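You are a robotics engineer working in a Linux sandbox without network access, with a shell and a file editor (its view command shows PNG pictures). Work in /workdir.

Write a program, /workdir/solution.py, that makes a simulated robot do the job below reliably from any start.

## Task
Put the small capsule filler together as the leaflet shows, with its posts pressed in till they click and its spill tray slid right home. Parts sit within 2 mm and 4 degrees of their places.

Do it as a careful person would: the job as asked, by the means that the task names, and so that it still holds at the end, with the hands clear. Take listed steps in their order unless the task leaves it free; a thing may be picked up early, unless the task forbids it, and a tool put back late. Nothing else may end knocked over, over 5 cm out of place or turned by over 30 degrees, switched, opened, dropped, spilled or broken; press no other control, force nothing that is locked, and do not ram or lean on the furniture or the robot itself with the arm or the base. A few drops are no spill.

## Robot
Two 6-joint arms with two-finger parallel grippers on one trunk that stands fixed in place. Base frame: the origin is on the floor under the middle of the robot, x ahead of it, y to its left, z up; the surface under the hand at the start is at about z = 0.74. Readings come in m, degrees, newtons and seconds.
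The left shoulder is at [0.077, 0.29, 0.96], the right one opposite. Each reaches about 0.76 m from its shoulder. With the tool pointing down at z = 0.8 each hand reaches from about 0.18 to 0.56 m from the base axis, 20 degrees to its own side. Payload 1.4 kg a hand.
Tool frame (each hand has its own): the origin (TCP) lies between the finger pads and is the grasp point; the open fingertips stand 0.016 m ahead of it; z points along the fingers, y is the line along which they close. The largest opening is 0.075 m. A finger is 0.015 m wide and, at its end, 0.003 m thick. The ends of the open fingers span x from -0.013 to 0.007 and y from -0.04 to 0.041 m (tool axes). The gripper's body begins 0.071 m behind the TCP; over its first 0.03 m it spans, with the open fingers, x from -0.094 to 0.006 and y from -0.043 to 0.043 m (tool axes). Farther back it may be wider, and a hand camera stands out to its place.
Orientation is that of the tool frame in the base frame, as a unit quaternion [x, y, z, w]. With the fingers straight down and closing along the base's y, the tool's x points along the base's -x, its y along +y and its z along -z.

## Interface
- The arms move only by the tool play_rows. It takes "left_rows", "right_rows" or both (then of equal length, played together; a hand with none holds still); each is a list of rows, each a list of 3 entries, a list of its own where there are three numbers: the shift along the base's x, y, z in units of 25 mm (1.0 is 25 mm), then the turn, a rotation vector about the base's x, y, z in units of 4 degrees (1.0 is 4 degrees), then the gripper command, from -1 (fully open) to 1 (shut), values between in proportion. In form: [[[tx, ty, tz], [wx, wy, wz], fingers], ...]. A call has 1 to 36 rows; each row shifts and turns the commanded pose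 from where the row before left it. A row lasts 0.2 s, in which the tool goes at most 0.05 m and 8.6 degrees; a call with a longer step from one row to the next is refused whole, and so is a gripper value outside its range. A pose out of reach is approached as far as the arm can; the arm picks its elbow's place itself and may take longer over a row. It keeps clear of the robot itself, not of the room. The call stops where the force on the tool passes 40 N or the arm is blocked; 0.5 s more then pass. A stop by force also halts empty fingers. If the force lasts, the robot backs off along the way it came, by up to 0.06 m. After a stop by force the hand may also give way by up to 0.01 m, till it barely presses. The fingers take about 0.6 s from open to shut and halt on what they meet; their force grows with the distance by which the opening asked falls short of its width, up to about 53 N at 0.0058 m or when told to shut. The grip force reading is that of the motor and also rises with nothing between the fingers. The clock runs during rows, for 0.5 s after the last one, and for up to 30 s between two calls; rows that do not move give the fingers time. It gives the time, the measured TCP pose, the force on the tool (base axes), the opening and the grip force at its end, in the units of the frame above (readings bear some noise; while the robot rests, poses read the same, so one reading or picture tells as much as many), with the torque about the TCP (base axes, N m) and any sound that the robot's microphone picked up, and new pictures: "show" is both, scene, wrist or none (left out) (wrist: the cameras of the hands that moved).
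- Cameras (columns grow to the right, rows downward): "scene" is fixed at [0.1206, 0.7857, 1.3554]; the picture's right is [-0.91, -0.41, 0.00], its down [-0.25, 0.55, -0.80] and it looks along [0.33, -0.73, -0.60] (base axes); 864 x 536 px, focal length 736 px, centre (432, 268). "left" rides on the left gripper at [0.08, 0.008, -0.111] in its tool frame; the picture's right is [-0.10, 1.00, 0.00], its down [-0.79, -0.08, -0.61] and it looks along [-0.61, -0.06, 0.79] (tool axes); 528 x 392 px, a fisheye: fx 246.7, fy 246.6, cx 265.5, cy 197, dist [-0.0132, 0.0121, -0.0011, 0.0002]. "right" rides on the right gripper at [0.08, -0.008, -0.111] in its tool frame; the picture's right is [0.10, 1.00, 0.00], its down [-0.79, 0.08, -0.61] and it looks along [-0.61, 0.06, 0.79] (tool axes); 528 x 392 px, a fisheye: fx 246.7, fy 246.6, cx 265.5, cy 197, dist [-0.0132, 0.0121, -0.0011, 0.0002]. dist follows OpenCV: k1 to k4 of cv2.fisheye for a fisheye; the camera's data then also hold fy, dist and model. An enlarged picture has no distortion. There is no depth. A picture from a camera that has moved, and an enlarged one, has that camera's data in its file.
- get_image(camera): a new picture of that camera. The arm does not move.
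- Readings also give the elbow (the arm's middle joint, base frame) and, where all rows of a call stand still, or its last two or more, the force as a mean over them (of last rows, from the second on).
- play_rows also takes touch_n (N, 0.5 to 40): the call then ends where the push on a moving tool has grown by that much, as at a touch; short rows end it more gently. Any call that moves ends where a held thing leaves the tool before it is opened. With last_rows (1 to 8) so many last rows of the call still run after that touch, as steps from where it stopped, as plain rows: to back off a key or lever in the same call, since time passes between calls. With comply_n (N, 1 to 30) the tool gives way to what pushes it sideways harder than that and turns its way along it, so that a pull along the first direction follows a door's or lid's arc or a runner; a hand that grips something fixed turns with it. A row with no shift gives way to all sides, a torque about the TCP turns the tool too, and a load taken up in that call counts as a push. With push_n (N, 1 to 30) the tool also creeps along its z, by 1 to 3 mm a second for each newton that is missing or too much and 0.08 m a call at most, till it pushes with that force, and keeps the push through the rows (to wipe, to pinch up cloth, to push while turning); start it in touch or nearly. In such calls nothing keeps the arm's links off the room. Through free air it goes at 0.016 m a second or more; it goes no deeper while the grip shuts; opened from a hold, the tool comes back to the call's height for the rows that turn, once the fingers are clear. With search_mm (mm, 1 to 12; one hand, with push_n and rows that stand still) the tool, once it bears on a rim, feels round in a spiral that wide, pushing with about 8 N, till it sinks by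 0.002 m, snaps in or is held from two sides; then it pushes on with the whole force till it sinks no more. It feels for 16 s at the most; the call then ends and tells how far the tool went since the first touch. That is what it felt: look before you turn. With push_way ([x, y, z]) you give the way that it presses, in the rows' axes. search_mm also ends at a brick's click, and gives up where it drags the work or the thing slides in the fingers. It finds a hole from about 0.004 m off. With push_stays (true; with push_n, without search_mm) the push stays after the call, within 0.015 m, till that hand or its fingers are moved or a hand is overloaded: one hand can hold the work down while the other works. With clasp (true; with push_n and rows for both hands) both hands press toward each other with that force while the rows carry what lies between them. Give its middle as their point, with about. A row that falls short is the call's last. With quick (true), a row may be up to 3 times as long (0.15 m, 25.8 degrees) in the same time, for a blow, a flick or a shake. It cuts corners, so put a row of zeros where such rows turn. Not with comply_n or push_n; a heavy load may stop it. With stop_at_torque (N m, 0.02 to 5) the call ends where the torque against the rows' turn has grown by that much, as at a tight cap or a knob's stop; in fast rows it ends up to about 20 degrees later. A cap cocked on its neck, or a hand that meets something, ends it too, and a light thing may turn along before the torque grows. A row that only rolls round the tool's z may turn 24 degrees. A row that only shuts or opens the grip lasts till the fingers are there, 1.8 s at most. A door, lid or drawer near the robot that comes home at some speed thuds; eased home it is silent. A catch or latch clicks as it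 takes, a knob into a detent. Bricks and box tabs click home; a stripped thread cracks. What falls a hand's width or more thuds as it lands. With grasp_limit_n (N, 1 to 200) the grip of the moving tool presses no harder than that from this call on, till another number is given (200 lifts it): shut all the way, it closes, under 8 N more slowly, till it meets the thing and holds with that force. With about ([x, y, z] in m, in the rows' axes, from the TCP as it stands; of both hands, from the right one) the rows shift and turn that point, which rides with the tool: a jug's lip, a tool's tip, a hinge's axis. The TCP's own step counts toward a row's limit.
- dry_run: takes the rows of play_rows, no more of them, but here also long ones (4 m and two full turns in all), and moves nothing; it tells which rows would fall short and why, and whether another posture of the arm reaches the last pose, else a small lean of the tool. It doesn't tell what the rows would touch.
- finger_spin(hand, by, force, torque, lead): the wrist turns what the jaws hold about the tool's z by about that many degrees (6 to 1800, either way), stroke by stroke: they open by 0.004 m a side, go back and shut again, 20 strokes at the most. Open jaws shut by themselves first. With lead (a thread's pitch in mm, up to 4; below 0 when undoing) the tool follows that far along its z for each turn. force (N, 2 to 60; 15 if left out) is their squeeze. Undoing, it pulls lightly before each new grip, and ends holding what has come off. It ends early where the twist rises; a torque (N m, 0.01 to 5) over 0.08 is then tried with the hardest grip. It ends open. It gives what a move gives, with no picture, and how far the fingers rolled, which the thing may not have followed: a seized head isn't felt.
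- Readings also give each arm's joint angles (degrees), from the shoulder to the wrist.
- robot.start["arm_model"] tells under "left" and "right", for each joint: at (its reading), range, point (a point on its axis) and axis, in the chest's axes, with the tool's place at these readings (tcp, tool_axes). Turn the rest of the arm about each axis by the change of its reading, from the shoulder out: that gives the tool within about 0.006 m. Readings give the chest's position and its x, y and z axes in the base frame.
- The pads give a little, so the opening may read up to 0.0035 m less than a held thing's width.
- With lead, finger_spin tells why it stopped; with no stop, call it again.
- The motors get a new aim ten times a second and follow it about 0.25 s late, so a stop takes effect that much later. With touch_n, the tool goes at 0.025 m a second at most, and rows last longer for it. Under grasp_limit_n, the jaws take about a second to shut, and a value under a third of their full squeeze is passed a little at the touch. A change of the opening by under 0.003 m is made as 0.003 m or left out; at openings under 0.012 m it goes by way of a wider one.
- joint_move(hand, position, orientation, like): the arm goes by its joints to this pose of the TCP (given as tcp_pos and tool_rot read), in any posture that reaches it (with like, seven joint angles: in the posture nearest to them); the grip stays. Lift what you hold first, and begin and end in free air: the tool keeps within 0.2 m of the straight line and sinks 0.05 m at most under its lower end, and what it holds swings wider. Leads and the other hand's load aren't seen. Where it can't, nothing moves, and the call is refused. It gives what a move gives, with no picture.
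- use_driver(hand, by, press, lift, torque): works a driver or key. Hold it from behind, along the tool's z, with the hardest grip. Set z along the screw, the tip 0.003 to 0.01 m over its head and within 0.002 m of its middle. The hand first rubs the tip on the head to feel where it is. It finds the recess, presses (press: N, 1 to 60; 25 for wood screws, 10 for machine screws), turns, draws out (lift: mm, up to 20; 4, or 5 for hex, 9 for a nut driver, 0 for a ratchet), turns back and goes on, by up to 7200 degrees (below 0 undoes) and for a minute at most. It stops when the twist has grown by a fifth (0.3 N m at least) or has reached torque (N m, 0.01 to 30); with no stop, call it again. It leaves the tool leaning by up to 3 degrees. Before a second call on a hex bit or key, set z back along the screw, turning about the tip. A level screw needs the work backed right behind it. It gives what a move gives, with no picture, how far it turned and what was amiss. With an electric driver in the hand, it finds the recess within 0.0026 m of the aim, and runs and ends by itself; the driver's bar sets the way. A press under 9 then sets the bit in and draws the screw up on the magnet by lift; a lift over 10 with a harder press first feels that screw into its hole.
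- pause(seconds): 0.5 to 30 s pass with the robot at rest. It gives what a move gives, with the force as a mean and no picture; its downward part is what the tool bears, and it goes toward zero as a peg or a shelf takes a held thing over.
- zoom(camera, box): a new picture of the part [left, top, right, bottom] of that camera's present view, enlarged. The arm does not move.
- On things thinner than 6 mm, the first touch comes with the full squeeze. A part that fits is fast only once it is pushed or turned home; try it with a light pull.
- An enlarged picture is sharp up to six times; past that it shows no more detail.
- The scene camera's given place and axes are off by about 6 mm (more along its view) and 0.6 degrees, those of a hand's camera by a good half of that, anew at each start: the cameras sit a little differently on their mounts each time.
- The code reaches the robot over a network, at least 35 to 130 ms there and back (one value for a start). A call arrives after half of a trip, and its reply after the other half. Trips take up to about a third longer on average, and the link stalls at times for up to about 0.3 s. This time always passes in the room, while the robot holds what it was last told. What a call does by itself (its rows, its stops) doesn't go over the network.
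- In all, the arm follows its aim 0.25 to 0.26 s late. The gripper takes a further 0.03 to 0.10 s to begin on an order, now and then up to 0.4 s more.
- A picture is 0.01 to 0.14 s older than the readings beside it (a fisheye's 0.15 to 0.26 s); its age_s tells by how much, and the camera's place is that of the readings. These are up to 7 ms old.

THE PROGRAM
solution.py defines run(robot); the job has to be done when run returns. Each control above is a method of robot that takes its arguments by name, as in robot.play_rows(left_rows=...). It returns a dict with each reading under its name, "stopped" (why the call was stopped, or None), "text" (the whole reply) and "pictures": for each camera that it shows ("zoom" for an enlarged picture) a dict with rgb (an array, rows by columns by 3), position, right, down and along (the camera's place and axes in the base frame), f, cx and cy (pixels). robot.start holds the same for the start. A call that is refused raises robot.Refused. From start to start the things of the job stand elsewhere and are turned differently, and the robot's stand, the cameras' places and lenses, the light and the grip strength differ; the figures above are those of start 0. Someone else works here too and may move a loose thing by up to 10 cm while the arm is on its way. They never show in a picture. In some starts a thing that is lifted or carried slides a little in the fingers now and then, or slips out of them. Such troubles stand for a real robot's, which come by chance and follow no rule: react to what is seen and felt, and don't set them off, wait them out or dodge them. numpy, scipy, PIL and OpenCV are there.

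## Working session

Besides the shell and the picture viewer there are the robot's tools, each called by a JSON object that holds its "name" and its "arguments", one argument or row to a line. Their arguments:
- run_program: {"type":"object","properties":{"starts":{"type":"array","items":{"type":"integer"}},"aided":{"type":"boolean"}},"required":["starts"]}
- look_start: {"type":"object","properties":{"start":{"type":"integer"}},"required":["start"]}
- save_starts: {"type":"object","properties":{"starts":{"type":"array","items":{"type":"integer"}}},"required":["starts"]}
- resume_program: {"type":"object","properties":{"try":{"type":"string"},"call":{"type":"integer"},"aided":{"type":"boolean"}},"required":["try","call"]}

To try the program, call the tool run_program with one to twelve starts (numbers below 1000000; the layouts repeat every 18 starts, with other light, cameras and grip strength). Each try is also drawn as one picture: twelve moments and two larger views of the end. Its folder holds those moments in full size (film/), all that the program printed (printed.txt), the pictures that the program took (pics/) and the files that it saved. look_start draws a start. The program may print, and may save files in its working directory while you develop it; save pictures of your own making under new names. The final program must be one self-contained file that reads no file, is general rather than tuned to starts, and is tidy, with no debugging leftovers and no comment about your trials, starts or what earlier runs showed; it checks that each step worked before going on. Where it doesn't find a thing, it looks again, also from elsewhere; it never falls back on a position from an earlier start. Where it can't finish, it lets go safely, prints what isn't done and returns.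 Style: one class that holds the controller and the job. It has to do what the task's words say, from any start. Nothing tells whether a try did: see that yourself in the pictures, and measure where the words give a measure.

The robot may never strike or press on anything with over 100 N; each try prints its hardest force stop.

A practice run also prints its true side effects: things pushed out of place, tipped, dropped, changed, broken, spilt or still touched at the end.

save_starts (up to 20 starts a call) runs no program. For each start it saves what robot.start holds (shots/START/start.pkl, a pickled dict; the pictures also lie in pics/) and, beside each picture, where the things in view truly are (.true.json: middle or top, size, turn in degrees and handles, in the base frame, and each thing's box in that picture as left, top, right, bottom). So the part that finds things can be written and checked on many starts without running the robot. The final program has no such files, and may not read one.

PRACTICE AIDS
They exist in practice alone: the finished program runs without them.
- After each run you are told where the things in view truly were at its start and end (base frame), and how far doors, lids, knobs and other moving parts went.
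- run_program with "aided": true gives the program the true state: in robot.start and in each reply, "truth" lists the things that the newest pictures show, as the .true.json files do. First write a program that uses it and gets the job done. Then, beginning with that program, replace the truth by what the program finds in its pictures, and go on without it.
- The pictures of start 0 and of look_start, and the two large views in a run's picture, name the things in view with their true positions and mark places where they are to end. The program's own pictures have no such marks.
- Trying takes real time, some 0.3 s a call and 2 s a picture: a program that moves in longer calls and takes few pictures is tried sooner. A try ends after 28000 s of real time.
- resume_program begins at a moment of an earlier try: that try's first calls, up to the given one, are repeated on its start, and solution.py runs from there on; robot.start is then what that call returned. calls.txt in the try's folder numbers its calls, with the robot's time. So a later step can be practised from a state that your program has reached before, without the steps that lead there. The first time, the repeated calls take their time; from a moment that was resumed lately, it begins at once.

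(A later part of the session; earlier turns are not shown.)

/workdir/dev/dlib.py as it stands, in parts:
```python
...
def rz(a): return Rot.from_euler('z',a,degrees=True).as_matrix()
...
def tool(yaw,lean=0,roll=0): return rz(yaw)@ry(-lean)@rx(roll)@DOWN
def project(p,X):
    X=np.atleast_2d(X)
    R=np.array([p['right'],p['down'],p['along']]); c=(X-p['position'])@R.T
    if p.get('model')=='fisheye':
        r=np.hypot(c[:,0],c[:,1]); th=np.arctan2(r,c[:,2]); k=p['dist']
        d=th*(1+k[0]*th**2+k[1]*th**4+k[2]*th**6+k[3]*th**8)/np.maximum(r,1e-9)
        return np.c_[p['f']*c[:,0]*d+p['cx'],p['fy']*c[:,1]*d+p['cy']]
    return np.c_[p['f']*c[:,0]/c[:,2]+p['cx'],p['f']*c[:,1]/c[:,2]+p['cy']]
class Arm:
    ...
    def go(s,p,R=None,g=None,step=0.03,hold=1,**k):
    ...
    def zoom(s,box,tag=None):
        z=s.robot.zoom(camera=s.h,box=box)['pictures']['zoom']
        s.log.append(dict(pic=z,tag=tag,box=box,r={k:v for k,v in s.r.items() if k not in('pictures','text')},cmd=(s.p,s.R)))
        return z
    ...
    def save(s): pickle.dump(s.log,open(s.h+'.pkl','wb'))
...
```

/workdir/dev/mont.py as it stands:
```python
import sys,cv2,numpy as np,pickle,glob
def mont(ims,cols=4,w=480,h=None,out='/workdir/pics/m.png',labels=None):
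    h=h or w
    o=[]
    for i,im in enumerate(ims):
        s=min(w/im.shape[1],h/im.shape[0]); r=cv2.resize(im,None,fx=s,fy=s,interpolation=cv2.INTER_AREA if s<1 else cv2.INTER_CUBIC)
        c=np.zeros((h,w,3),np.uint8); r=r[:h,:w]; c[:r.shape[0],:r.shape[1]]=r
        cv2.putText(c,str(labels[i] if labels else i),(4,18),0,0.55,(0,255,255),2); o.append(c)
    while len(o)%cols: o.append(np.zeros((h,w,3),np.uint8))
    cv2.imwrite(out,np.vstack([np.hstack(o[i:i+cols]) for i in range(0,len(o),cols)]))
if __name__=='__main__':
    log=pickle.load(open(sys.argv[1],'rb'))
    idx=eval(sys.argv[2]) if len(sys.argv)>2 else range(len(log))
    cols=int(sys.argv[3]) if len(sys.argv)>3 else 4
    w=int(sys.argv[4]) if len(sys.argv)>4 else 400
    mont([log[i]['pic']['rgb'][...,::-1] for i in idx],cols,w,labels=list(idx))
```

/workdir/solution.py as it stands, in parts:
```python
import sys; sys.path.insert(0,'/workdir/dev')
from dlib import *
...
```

View /workdir/pics/m.png

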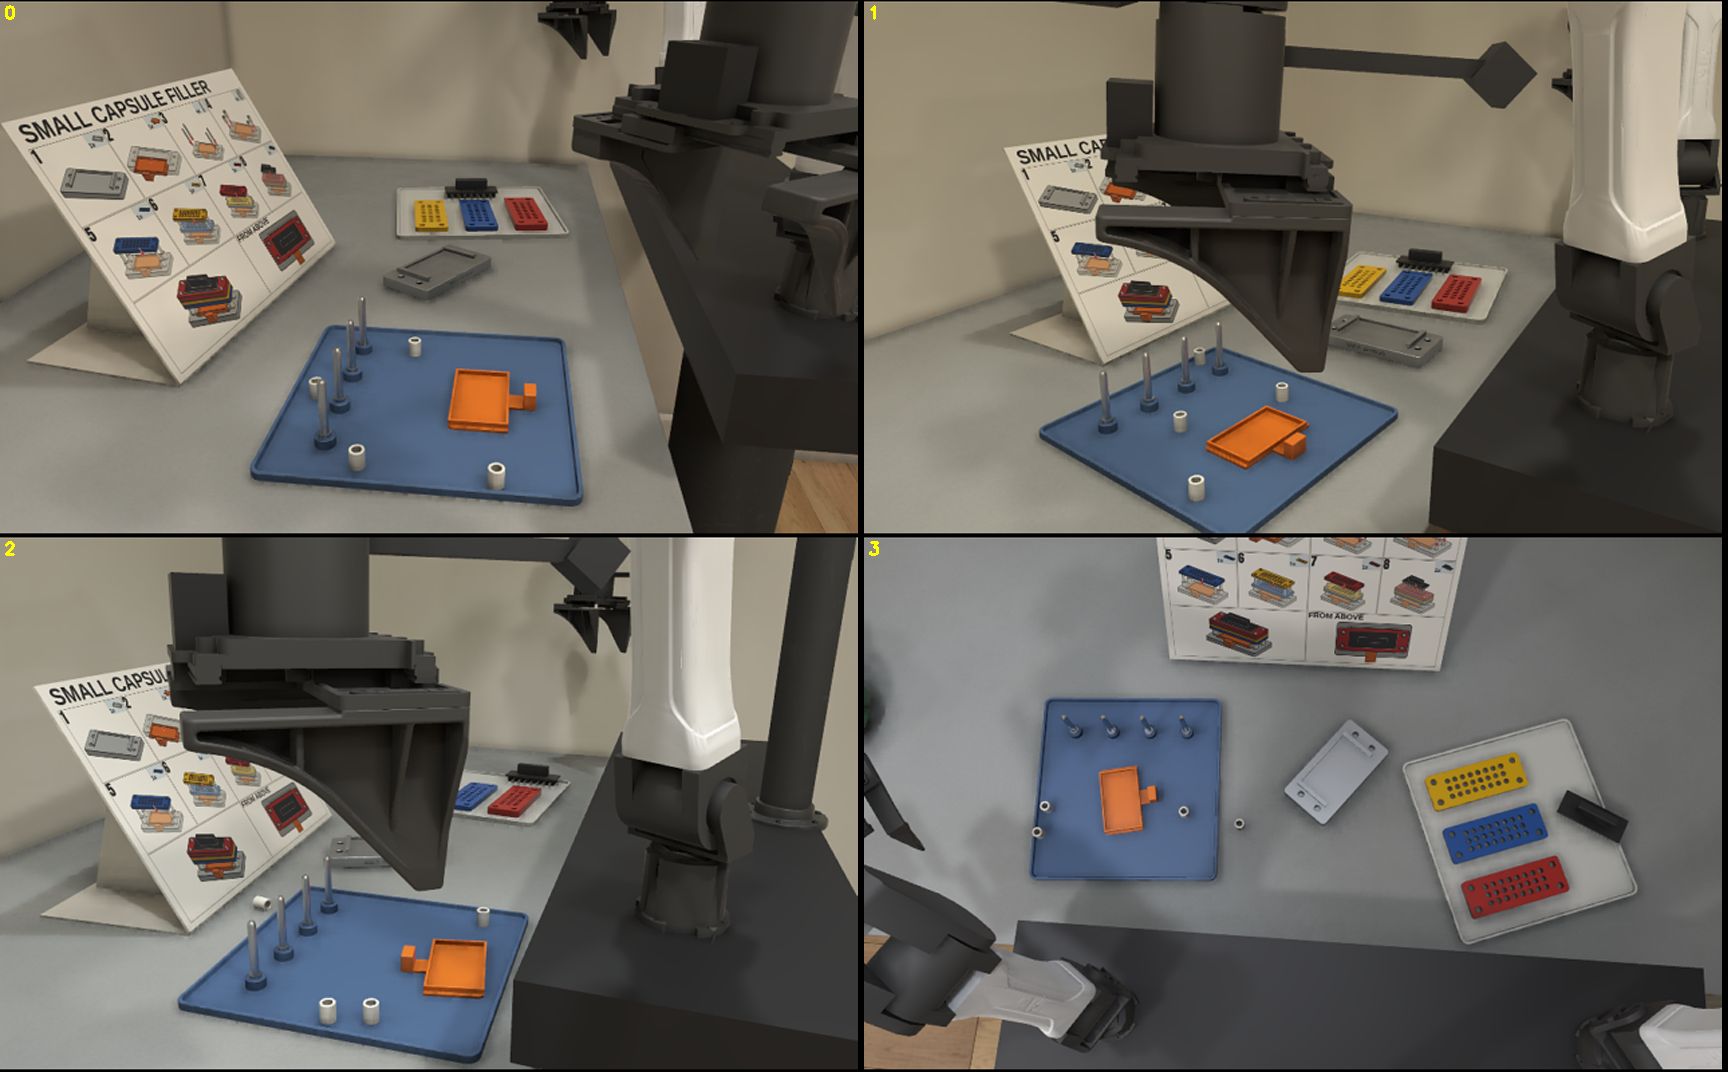

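```bash
cd /workdir; cat > dev/rect.py <<'E'
import sys; sys.path.insert(0,'/workdir/dev')
from dlib import *
def ortho(pic,c,yaw,z,hw,hh,ppm=8,grid=True):
    xs=np.arange(-hw*ppm,hw*ppm)/ppm; ys=np.arange(-hh*ppm,hh*ppm)/ppm
    X,Y=np.meshgrid(xs,-ys)
    P=np.c_[X.ravel(),Y.ravel(),0*X.ravel()]/1000@rz(yaw).T+[c[0],c[1],z]
    u=project(pic,P).astype(np.float32).reshape(*X.shape,2)
    im=cv2.remap(pic['rgb'][...,::-1].copy(),u[...,0]-0.5,u[...,1]-0.5,cv2.INTER_CUBIC)
    if grid:
        for x in range(-hw//10*10,hw,10):
            i=int((x+hw)*ppm); cv2.line(im,(i,0),(i,12),(0,255,0),1); cv2.putText(im,str(x),(i+2,24),0,0.4,(0,255,0),1)
        for y in range(-hh//10*10,hh,10):
            i=int((hh-y)*ppm); cv2.line(im,(0,i),(12,i),(0,255,0),1); cv2.putText(im,str(y),(14,i+4),0,0.4,(0,255,0),1)
    return im
E
python3 -c "
import sys; sys.path.insert(0,'dev')
from rect import *
S={e['truth']['name']:e for e in pickle.load(open('runs/005_start10/scene.pkl','rb'))}
print(S['filler base']['pic']['position'])
o=[]
for n,z in (('filler base',0.756),('spill tray',0.753),('narrow body plate',0.753),('narrow tamper',0.762)):
    e=S[n];t=e['truth']; o.append(ortho(e['pic'],t['centre'],t['yaw'],z,90,55,5))
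cv2.imwrite('pics/m.png',np.vstack([np.hstack(o[:2]),np.hstack(o[2:])]))
from mont import *
ims=[]
for s in (11,12,13):
    S={e['truth']['name']:e for e in pickle.load(open(f'runs/005_start{s}/scene.pkl','rb'))}
    for n in ('filler base','spill tray'): ims.append(S[n]['pic']['rgb'][...,::-1])
mont(ims,2,864,536,out='pics/m2.png')
"
```

```text
[0.0997 0.0865 1.8014]
```

View /workdir/pics/m.png

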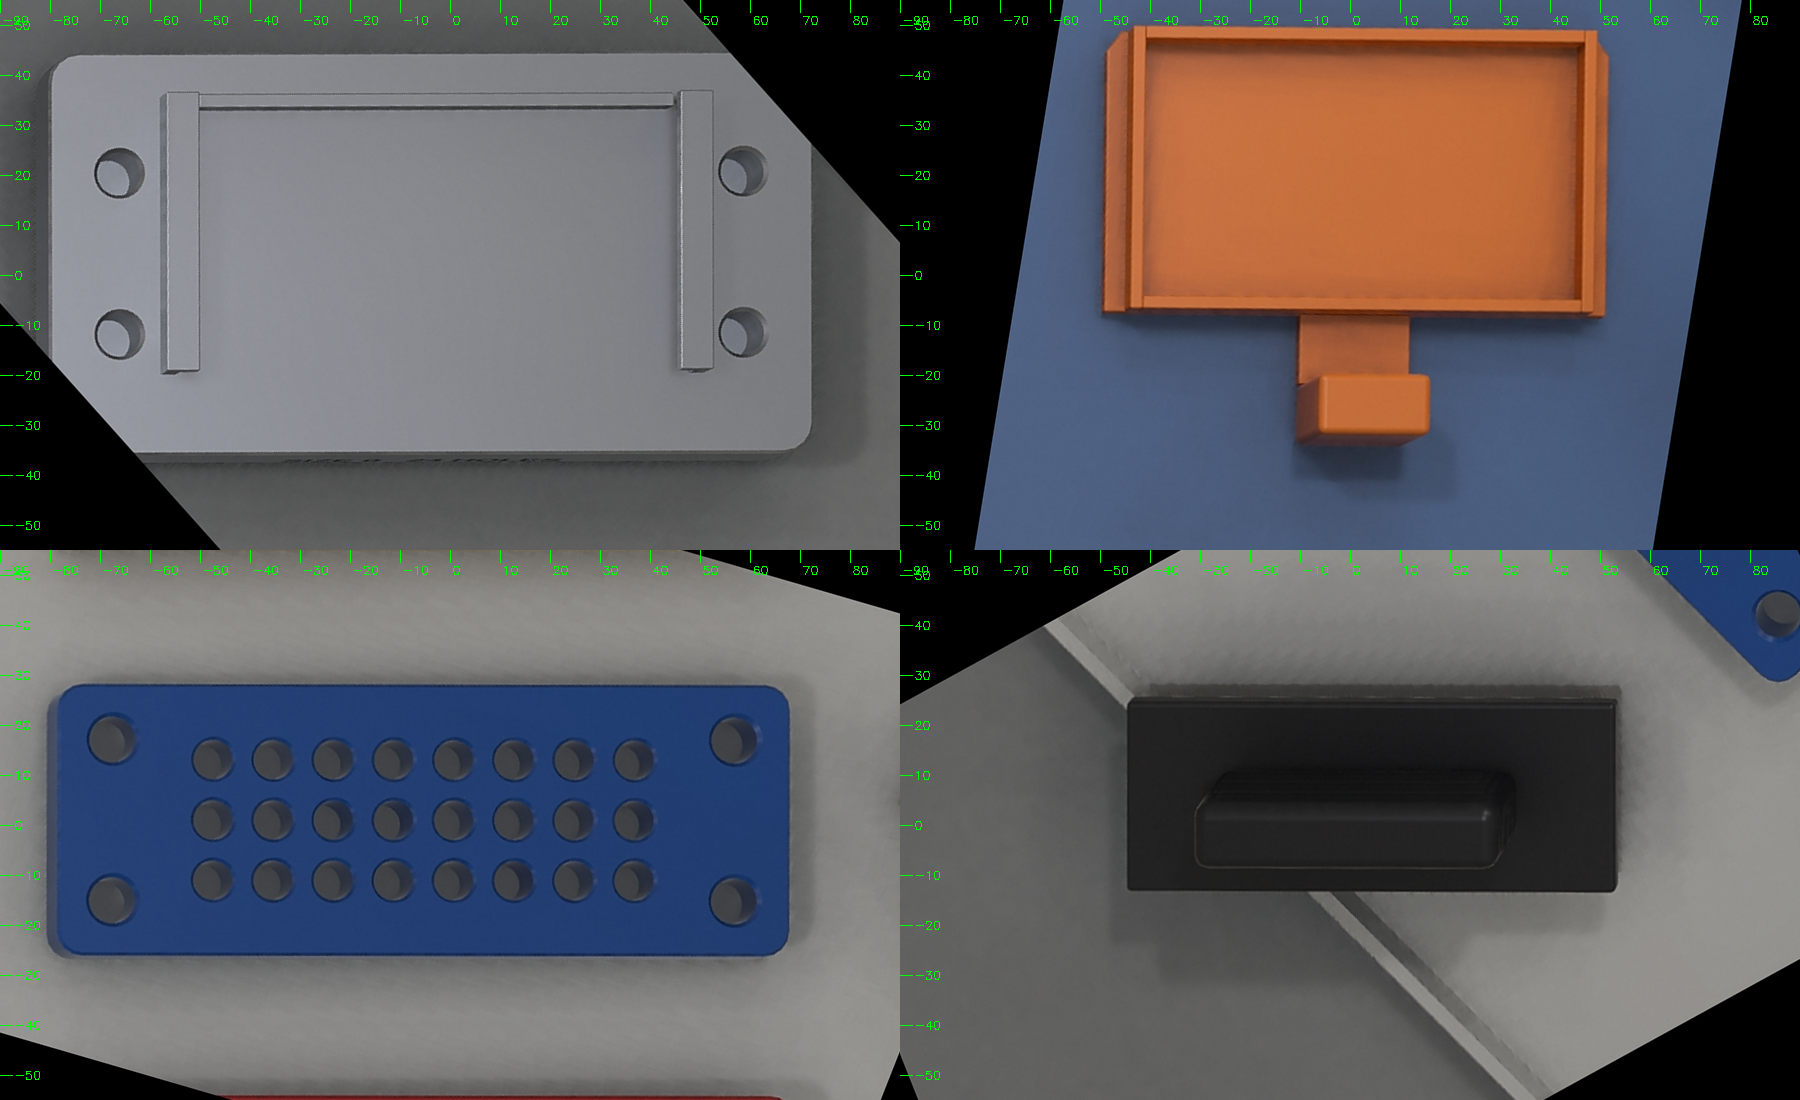

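View /workdir/pics/m2.png

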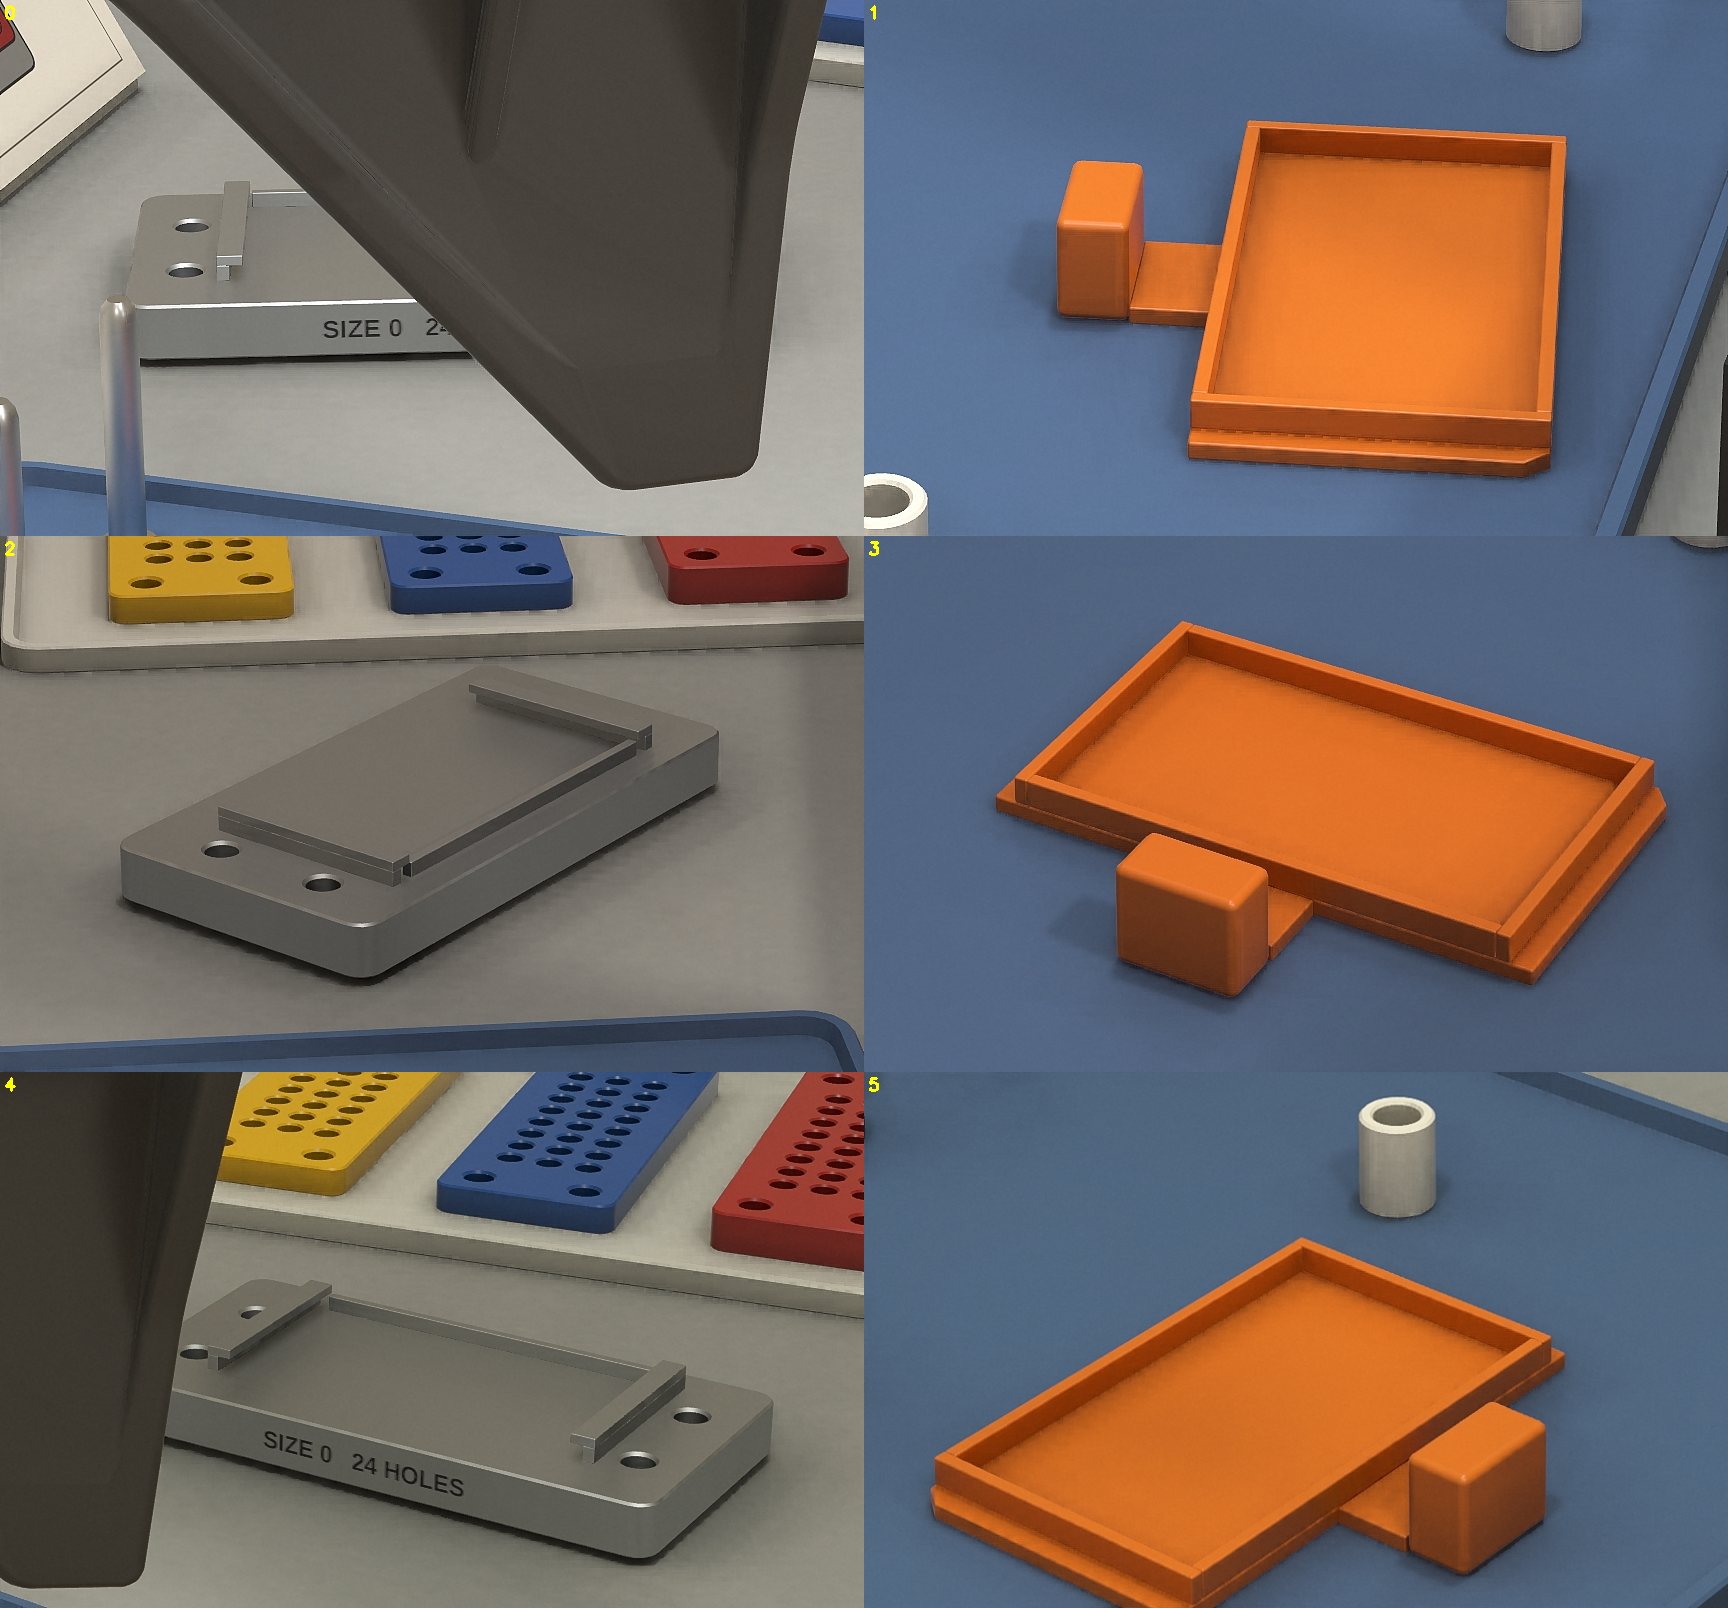

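```bash
cd /workdir; cat > dev/fit0.py <<'E'
import sys; sys.path.insert(0,'/workdir/dev')
from rect import *
from scipy import ndimage as ndi
def circle(c,r,n):
    a=np.arange(n)*2*np.pi/n
    return np.c_[c[0]+r*np.cos(a),c[1]+r*np.sin(a),np.full(n,c[2])],np.c_[-np.sin(a),np.cos(a),0*a]
def seg(a,b,step=3):
    a=np.array(a,float);b=np.array(b,float);L=np.linalg.norm(b-a);n=max(1,int(L/step))
    t=(np.arange(n)+.5)/n
    return a+t[:,None]*(b-a),np.tile((b-a)/L,(n,1))
def cat(L): return np.vstack([l[0] for l in L]),np.vstack([l[1] for l in L])
def rrect(hx,hy,r,z): return cat([seg((-hx+r,s*hy,z),(hx-r,s*hy,z)) for s in(1,-1)]+[seg((s*hx,-hy+r,z),(s*hx,hy-r,z)) for s in(1,-1)])
def plate(): 
    P,T=cat([rrect(73,27,6,0)]+[circle((sx*62,sy*16,0),5.2,12) for sx in(1,-1) for sy in(1,-1)]+[circle((12*i-42,12*j-12,0),4.4,8) for i in range(8) for j in range(3)])
    return P/1000,T
def T4(R,t): M=np.eye(4);M[:3,:3]=R;M[:3,3]=t;return M
def camT(p):
    R=np.array([p['right'],p['down'],p['along']]).T; u,_,v=np.linalg.svd(R); return T4(u@v,p['position'])
def fit(pic,P,T,M,ranges=(14,10,7,5,3,3,2,2)):
    im=pic['rgb'].astype(np.float32); f=pic['f']; c=np.array([pic['cx'],pic['cy']])-0.5
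    im=cv2.GaussianBlur(im,(0,0),0.8)
    for rg in ranges:
        X=P@M[:3,:3].T+M[:3,3]; D=T@M[:3,:3].T
        u=f*X[:,:2]/X[:,2:]+c; t=D[:,:2]-X[:,:2]/X[:,2:]*D[:,2:]; t/=np.linalg.norm(t,axis=1)[:,None]; n=np.c_[-t[:,1],t[:,0]]
        s=np.arange(-rg-1,rg+1.01,0.5); S=(u[:,None]+s[None,:,None]*n[:,None]).astype(np.float32)
        v=cv2.remap(im,S[...,0],S[...,1],cv2.INTER_LINEAR,borderMode=cv2.BORDER_REPLICATE)
        g=np.linalg.norm(v[:,2:]-v[:,:-2],axis=2); s=s[1:-1]
        gw=np.sqrt(g)*np.exp(-0.5*(s/rg)**2); gw[:,1:-1]*=(g[:,1:-1]>=g[:,2:])&(g[:,1:-1]>=g[:,:-2]); gw[:,[0,-1]]=0
        k=np.clip(gw.argmax(1),1,len(s)-2); i=np.arange(len(k)); a,b,d=g[i,k-1],g[i,k],g[i,k+1]
        r=s[k]+0.25*np.clip((a-d)/np.minimum(a-2*b+d,-1e-6),-1,1)
        ok=(b>3)&(u>3).all(1)&(u<524).all(1)
        N=np.c_[n,-(n*X[:,:2]).sum(1)/X[:,2]]*f/X[:,2:]
        J=np.c_[np.cross(X-M[:3,3],N),N]; x=np.zeros(6)
        for it in range(5):
            e=r-J@x; w=ok/(1+(e/(rg/4))**2)
            x=np.linalg.solve(J.T@(J*w[:,None]),J.T@(w*r))
        M=T4(Rot.from_rotvec(x[:3]).as_matrix()@M[:3,:3],M[:3,3]+x[3:])
    return M,np.mean(np.abs(e[ok])<1),u
if __name__=='__main__':
  log=pickle.load(open('/workdir/runs/004_start0/right.pkl','rb'))
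  P,T=plate(); W=T4(rz(-93),[0.366,-0.209,0.753]); ims=[]
  for e in log[:18]:
    p=e['pic']; hsv=cv2.cvtColor(p['rgb'],cv2.COLOR_RGB2HSV)
    m=((hsv[...,0]>100)&(hsv[...,0]<125)&(hsv[...,1]>40)&(hsv[...,2]>30)).astype(np.uint8)
    n,lab,st,_=cv2.connectedComponentsWithStats(m); m=(lab==1+st[1:,4].argmax()).astype(np.uint8)
    cnt=max(cv2.findContours(m,0,1)[0],key=len)[:,0]; C=camT(p)
    d=np.c_[(cnt+.5-[p['cx'],p['cy']])/p['f'],np.ones(len(cnt))]@C[:3,:3].T; X=C[:3,3]+d*((0.753-C[2,3])/d[:,2])[:,None]
    (x,y),(w,h),a=cv2.minAreaRect((X[:,:2]*1000).astype(np.float32))
    if w<h: a+=90
    a=(a+93+90)%180-90-93
    best=None
    rng=np.random.default_rng(0)
    for k in range(12):
        M=np.linalg.inv(C)@T4(rz(a)@Rot.from_rotvec(rng.normal(size=3)*0.04*(k>0)).as_matrix(),[x/1000,y/1000,0.753]); M[:3,3]*=1+rng.normal()*0.03*(k>0)
        r=fit(p,P,T,M)
        if best is None or r[1]>best[1]: best=r
    M,sc,u=best
    Ct=W@np.linalg.inv(M)
    Rr=Rot.from_quat(e['r']['right_tool_rot']).as_matrix(); Tr=T4(Rr,e['r']['right_tcp_pos'])
    Tt=Ct@np.linalg.inv(C)@Tr
    dR=Rot.from_matrix(Tt[:3,:3]@Rr.T).as_rotvec(degrees=True); dp=(Tt[:3,3]-Tr[:3,3])*1000
    np.set_printoptions(precision=1,suppress=True,linewidth=200)
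    print(round(sc,2),'q',np.array(e['r']['right_joint angles']),'dR world',dR,'tool',Rr.T@dR,'dp world',dp,'tool',Rr.T@dp)
    im=p['rgb'][...,::-1].copy()
    for q in u: cv2.circle(im,(int(round(q[0])),int(round(q[1]))),0,(0,255,0),-1)
    ims.append(im)
  from mont import mont
  mont(ims[:6],3,528)
E
python3 dev/fit0.py
```

```text
0.94 q [13.6 29.9  0.  93.7 56.5 90.5 13.6] dR world [-0.7  1.6  1.6] tool [ 0.7  1.6 -1.6] dp world [ 5.4 -2.1  1.1] tool [-5.4 -2.1 -1.1]
0.92 q [13.6 33.4  0.  96.9 48.8 90.5 13.6] dR world [-0.6  1.   1.7] tool [ 0.6  1.  -1.7] dp world [ 4.1 -2.4  1.6] tool [-4.1 -2.4 -1.6]
0.96 q [12.7 33.3  0.  74.  72.1 90.6 12.5] dR world [-0.5  1.2  1.7] tool [ 0.5  1.1 -1.7] dp world [ 5.5 -1.3 -0. ] tool [-5.5 -1.3  0.1]
0.83 q [19.5 33.3  0.  91.7 55.4 90.3 -9.7] dR world [-0.9  0.6  1.4] tool [ 0.5  1.  -1.4] dp world [ 4.7 -1.6  1.1] tool [-3.3 -3.7 -1.1]
0.81 q [ 24.2  30.4   0.   97.   53.   90.1 -35.2] dR world [-0.8  0.3  1.4] tool [ 0.1  0.9 -1.4] dp world [ 3.5 -0.1  1.5] tool [-1.7 -3.1 -1.5]
0.8 q [ 28.1  23.4   0.  107.2  49.8  90.  -61.2] dR world [-0.2  1.9  1.3] tool [-1.9  0.3 -1.3] dp world [4.3 0.2 0. ] tool [-0.2 -4.3 -0.1]
0.83 q [ 30.7  16.    0.  117.5  47.3  90.  -88.4] dR world [-0.4  1.8  1.3] tool [-1.7 -0.5 -1.3] dp world [1.8 0.8 0.2] tool [ 0.2 -1.9 -0.2]
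0.78 q [ 24.7  29.1   0.   97.8  52.6  90.1 -35.9] dR world [-0.3 -0.   1.7] tool [ 0.2  0.2 -1.7] dp world [2.9 0.9 2. ] tool [-2.2 -2.1 -2. ]
0.93 q [13.7 30.4  0.  93.9 55.5 90.2 13.2] dR world [-0.6  1.4  1.7] tool [ 0.6  1.4 -1.7] dp world [ 5.4 -1.5  0.9] tool [-5.3 -1.6 -0.9]
0.89 q [  7.2  26.6   0.  103.   51.1  90.3  46.6] dR world [-0.3  1.   1.8] tool [ 0.9  0.6 -1.8] dp world [ 1.2 -3.9  0.8] tool [-3.5 -2.3 -0.8]
0.8 q [  3.5  17.1   0.  116.3  47.2  90.3  82.9] dR world [-0.3  0.9  1.8] tool [ 0.9 -0.2 -1.8] dp world [-2.4 -3.6  0.8] tool [-3.1 -3.  -0.8]
0.93 q [13.3 29.8  0.  94.4 55.4 90.1 14.2] dR world [-0.5  1.6  1.3] tool [ 0.6  1.6 -1.3] dp world [ 6.2 -3.6  0.9] tool [-6.2 -3.5 -0.9]
0.7 q [ 17.3   9.    0.  123.6  28.7  95.7  16.3] dR world [-0.6  0.8  1.6] tool [ 0.1  0.8 -1.7] dp world [ 2.4 -5.   1.1] tool [-2.7 -5.  -0.3]
0.88 q [11.5 55.7  0.  55.2 86.8 86.9 11.1] dR world [-0.7 -0.2  1.8] tool [ 1.2 -0.3 -1.5] dp world [4.9 0.1 1. ] tool [-4.4  0.1 -2.4]
0.88 q [11.2 51.3  0.  59.4 69.2 89.7 11.2] dR world [-0.7  1.6  1.9] tool [ 0.7  1.6 -1.9] dp world [ 5.2  0.4 -0.7] tool [-5.2  0.4  0.8]
0.62 q [ 16.5  17.1   0.  114.7  48.   89.7  16.4] dR world [-0.3  0.5  1.5] tool [ 0.3  0.5 -1.5] dp world [ 3.3 -4.7  0.6] tool [-3.3 -4.7 -0.6]
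0.91 q [25.7 34.6  0.  86.8 57.1 89.9 25.5] dR world [-1.3  0.6  1.2] tool [ 1.2  0.6 -1.3] dp world [ 5.2 -4.2 -1.1] tool [-5.1 -4.2  1.2]
0.59 q [ 0.5 27.9  0.  98.6 53.2 90.3  0.7] dR world [12.3 11.  37.2] tool [-12.5  10.9 -37.2] dp world [ 182.6 -197.9 -137.5] tool [-182.5 -196.3  139.7]
```

View /workdir/pics/m.png

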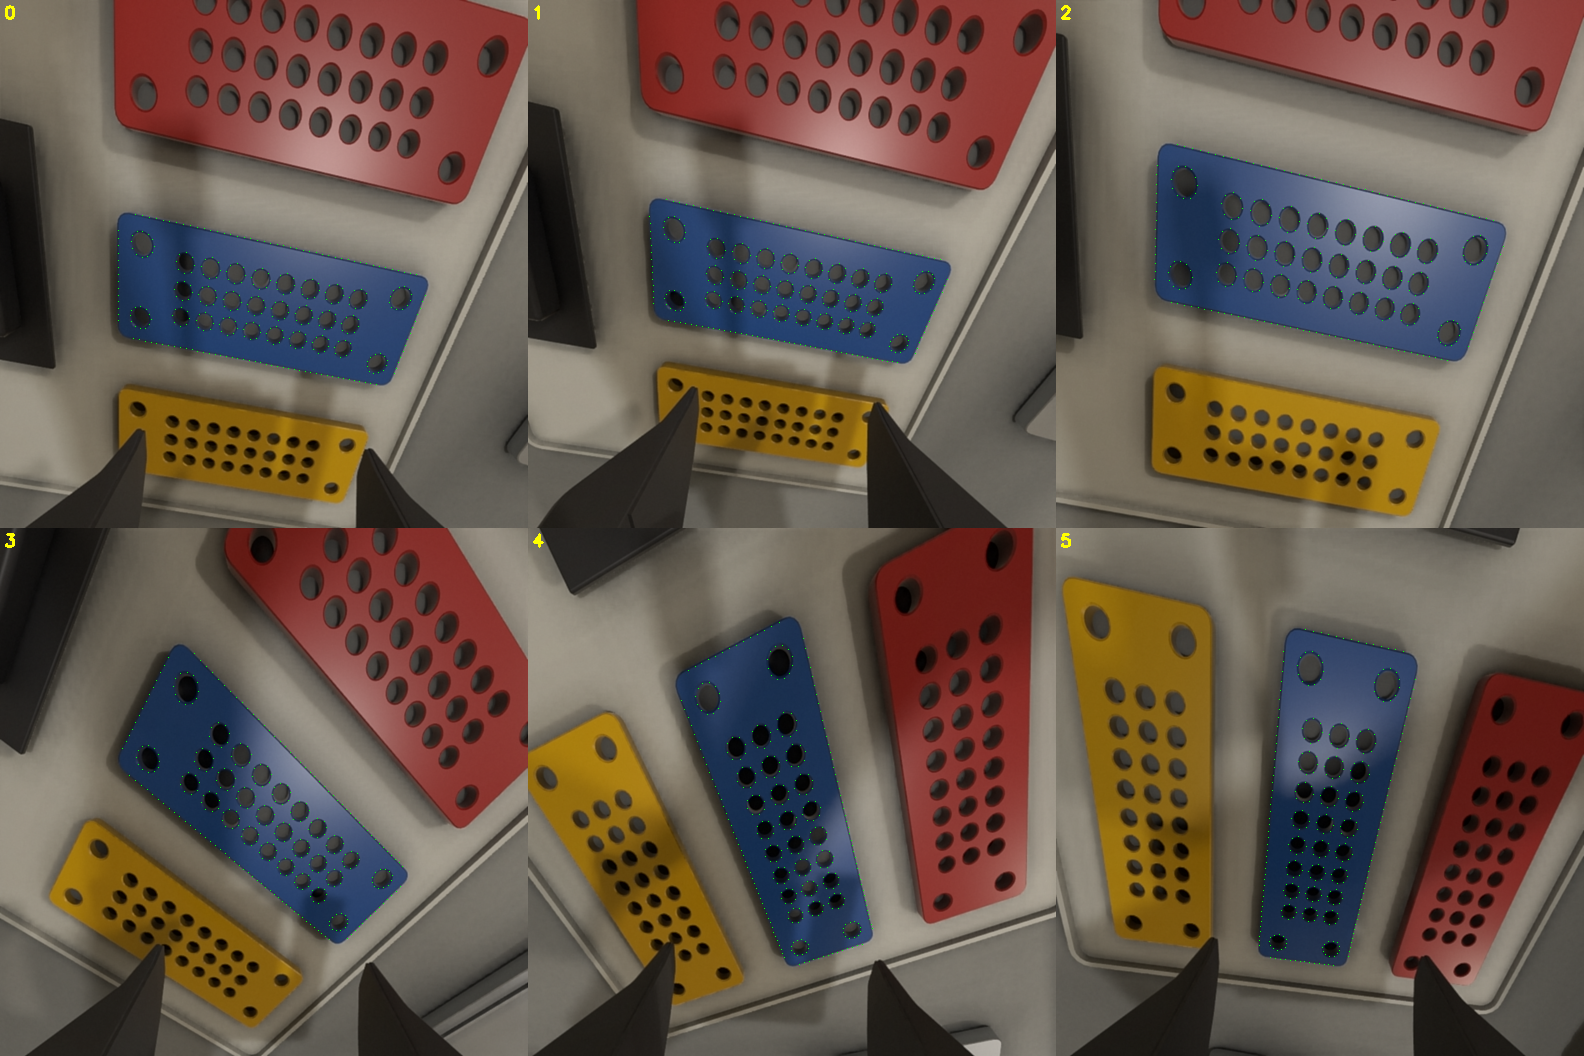

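```bash
cd /workdir; cat > solution.py <<'E'
import sys; sys.path.insert(0,'/workdir/dev')
from dlib import *
import time
def run(robot):
    L=Arm(robot,'left');R=Arm(robot,'right')
    R.go([0.28,-0.3,0.98],tool(0))
    for g in (-1,0,0.6,0.8,1):
        L.go(L.p,None,g,hold=6); print(g,L.r['left_finger_gap'],L.r['left_gripper_force'])
        L.zoom([130,110,400,330],'fingers')
    sc={k:v for k,v in robot.start['pictures']['scene'].items() if k!='rgb'}
    S=[]
    for yaw in (-25,65,20):
      for g in (-1,1):
        L.go([0.35,0.28,0.88],tool(yaw),g,hold=5)
        u=project(sc,L.pos+[0,0,0.05])[0]
        S.append(dict(pic=robot.zoom(camera='scene',box=[int(u[0]-190),int(u[1]-118),int(u[0]+190),int(u[1]+118)])['pictures']['zoom'],r=L.r))
    pickle.dump(S,open('scene.pkl','wb'))
    L.go([0.41,0.075,0.85],tool(-30),1)
    L.go([0.41,0.075,0.762],None)
    for i in range(8):
        L.go(L.p+[0,-0.015,0],step=0.005,hold=0); print(L.pos,L.r['left_wrist_force'])
    L.go(L.p+[0,0.01,0.1])
    L.save()
E
```

```text
(no output)
```

{"name": "run_program", "arguments": {
  "starts": [0],
  "aided": true
}}

```text
start 0: the program ran to its end; ended at 45 s after 34 calls; force stops 0; side effects: none; picture: runs/006_start0/film.png
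truly, at the start (base frame, m): filler base middle [0.363, 0.0, 0.751], turned 171.0 degrees; spill tray middle [0.31, 0.252, 0.753], turned -77.0 degrees; spacer middle [0.505, 0.239, 0.753], turned -165.0 degrees; spacer middle [0.457, 0.407, 0.753], turned -67.0 degrees; spacer middle [0.362, 0.369, 0.753], turned 67.0 degrees; spacer middle [0.352, 0.151, 0.753], turned -156.0 degrees; narrow body plate middle [0.366, -0.209, 0.748], turned -93.0 degrees; narrow middle plate middle [0.448, -0.214, 0.748], turned -93.0 degrees; narrow capping plate middle [0.285, -0.205, 0.75], turned -93.0 degrees; narrow tamper middle [0.359, -0.333, 0.761], turned -3.0 degrees; guide post middle [0.436, 0.367, 0.777], turned -77.0 degrees; guide post middle [0.448, 0.313, 0.777], turned -77.0 degrees; guide post middle [0.461, 0.258, 0.777], turned -77.0 degrees; guide post middle [0.473, 0.203, 0.777], turned -77.0 degrees; post tray middle [0.372, 0.266, 0.747], turned -77.0 degrees; plate tray middle [0.364, -0.245, 0.744], turned -93.0 degrees
truly, at the end (base frame, m): filler base middle [0.354, -0.032, 0.751], turned 146.0 degrees; spill tray middle [0.31, 0.252, 0.753], turned -77.0 degrees; spacer middle [0.505, 0.239, 0.753], turned -165.0 degrees; spacer middle [0.457, 0.407, 0.753], turned -67.0 degrees; spacer middle [0.362, 0.369, 0.753], turned 67.0 degrees; spacer middle [0.352, 0.151, 0.753], turned -156.0 degrees; narrow body plate middle [0.366, -0.209, 0.748], turned -93.0 degrees; narrow middle plate middle [0.448, -0.214, 0.748], turned -93.0 degrees; narrow capping plate middle [0.285, -0.205, 0.75], turned -93.0 degrees; narrow tamper middle [0.359, -0.333, 0.761], turned -3.0 degrees; guide post middle [0.436, 0.367, 0.777], turned -77.0 degrees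; guide post middle [0.448, 0.313, 0.777], turned -77.0 degrees; guide post middle [0.461, 0.258, 0.777], turned -77.0 degrees; guide post middle [0.473, 0.203, 0.777], turned -77.0 degrees; plate tray middle [0.364, -0.245, 0.744], turned -93.0 degrees; filler leaflet middle [0.675, 0.081, 0.873], turned -86.0 degrees
-1 0.075 0.0
0 0.038 0.0
0.6 0.015 0.0
0.8 0.008 0.1
1 0.0 40.9
[0.4112 0.0611 0.7654] [-6.1, 4.8, 0.9]
[0.4115 0.0464 0.7648] [-6.6, 4.5, 2.0]
[0.4115 0.0408 0.7657] [-5.3, 5.9, 1.2]
[0.4119 0.0343 0.768 ] [-4.5, 9.0, 2.9]
[0.4132 0.0234 0.7708] [-6.8, 10.1, 2.2]
[0.4141 0.012  0.7723] [-4.4, 8.4, 3.4]
[ 0.4159 -0.001   0.7735] [-6.2, 10.6, 3.9]
[ 0.4122 -0.0293  0.7592] [2.2, 0.1, 3.8]
```

```bash
cd /workdir; python3 dev/mont.py runs/006_start0/left.pkl "range(5)" 3 528; cp pics/m.png pics/m2.png;  python3 -c "
import sys; sys.path.insert(0,'dev')
from mont import *
S=pickle.load(open('runs/006_start0/scene.pkl','rb'))
mont([e['pic']['rgb'][...,::-1] for e in S],2,864,536)"
```

```text
(no output)
```

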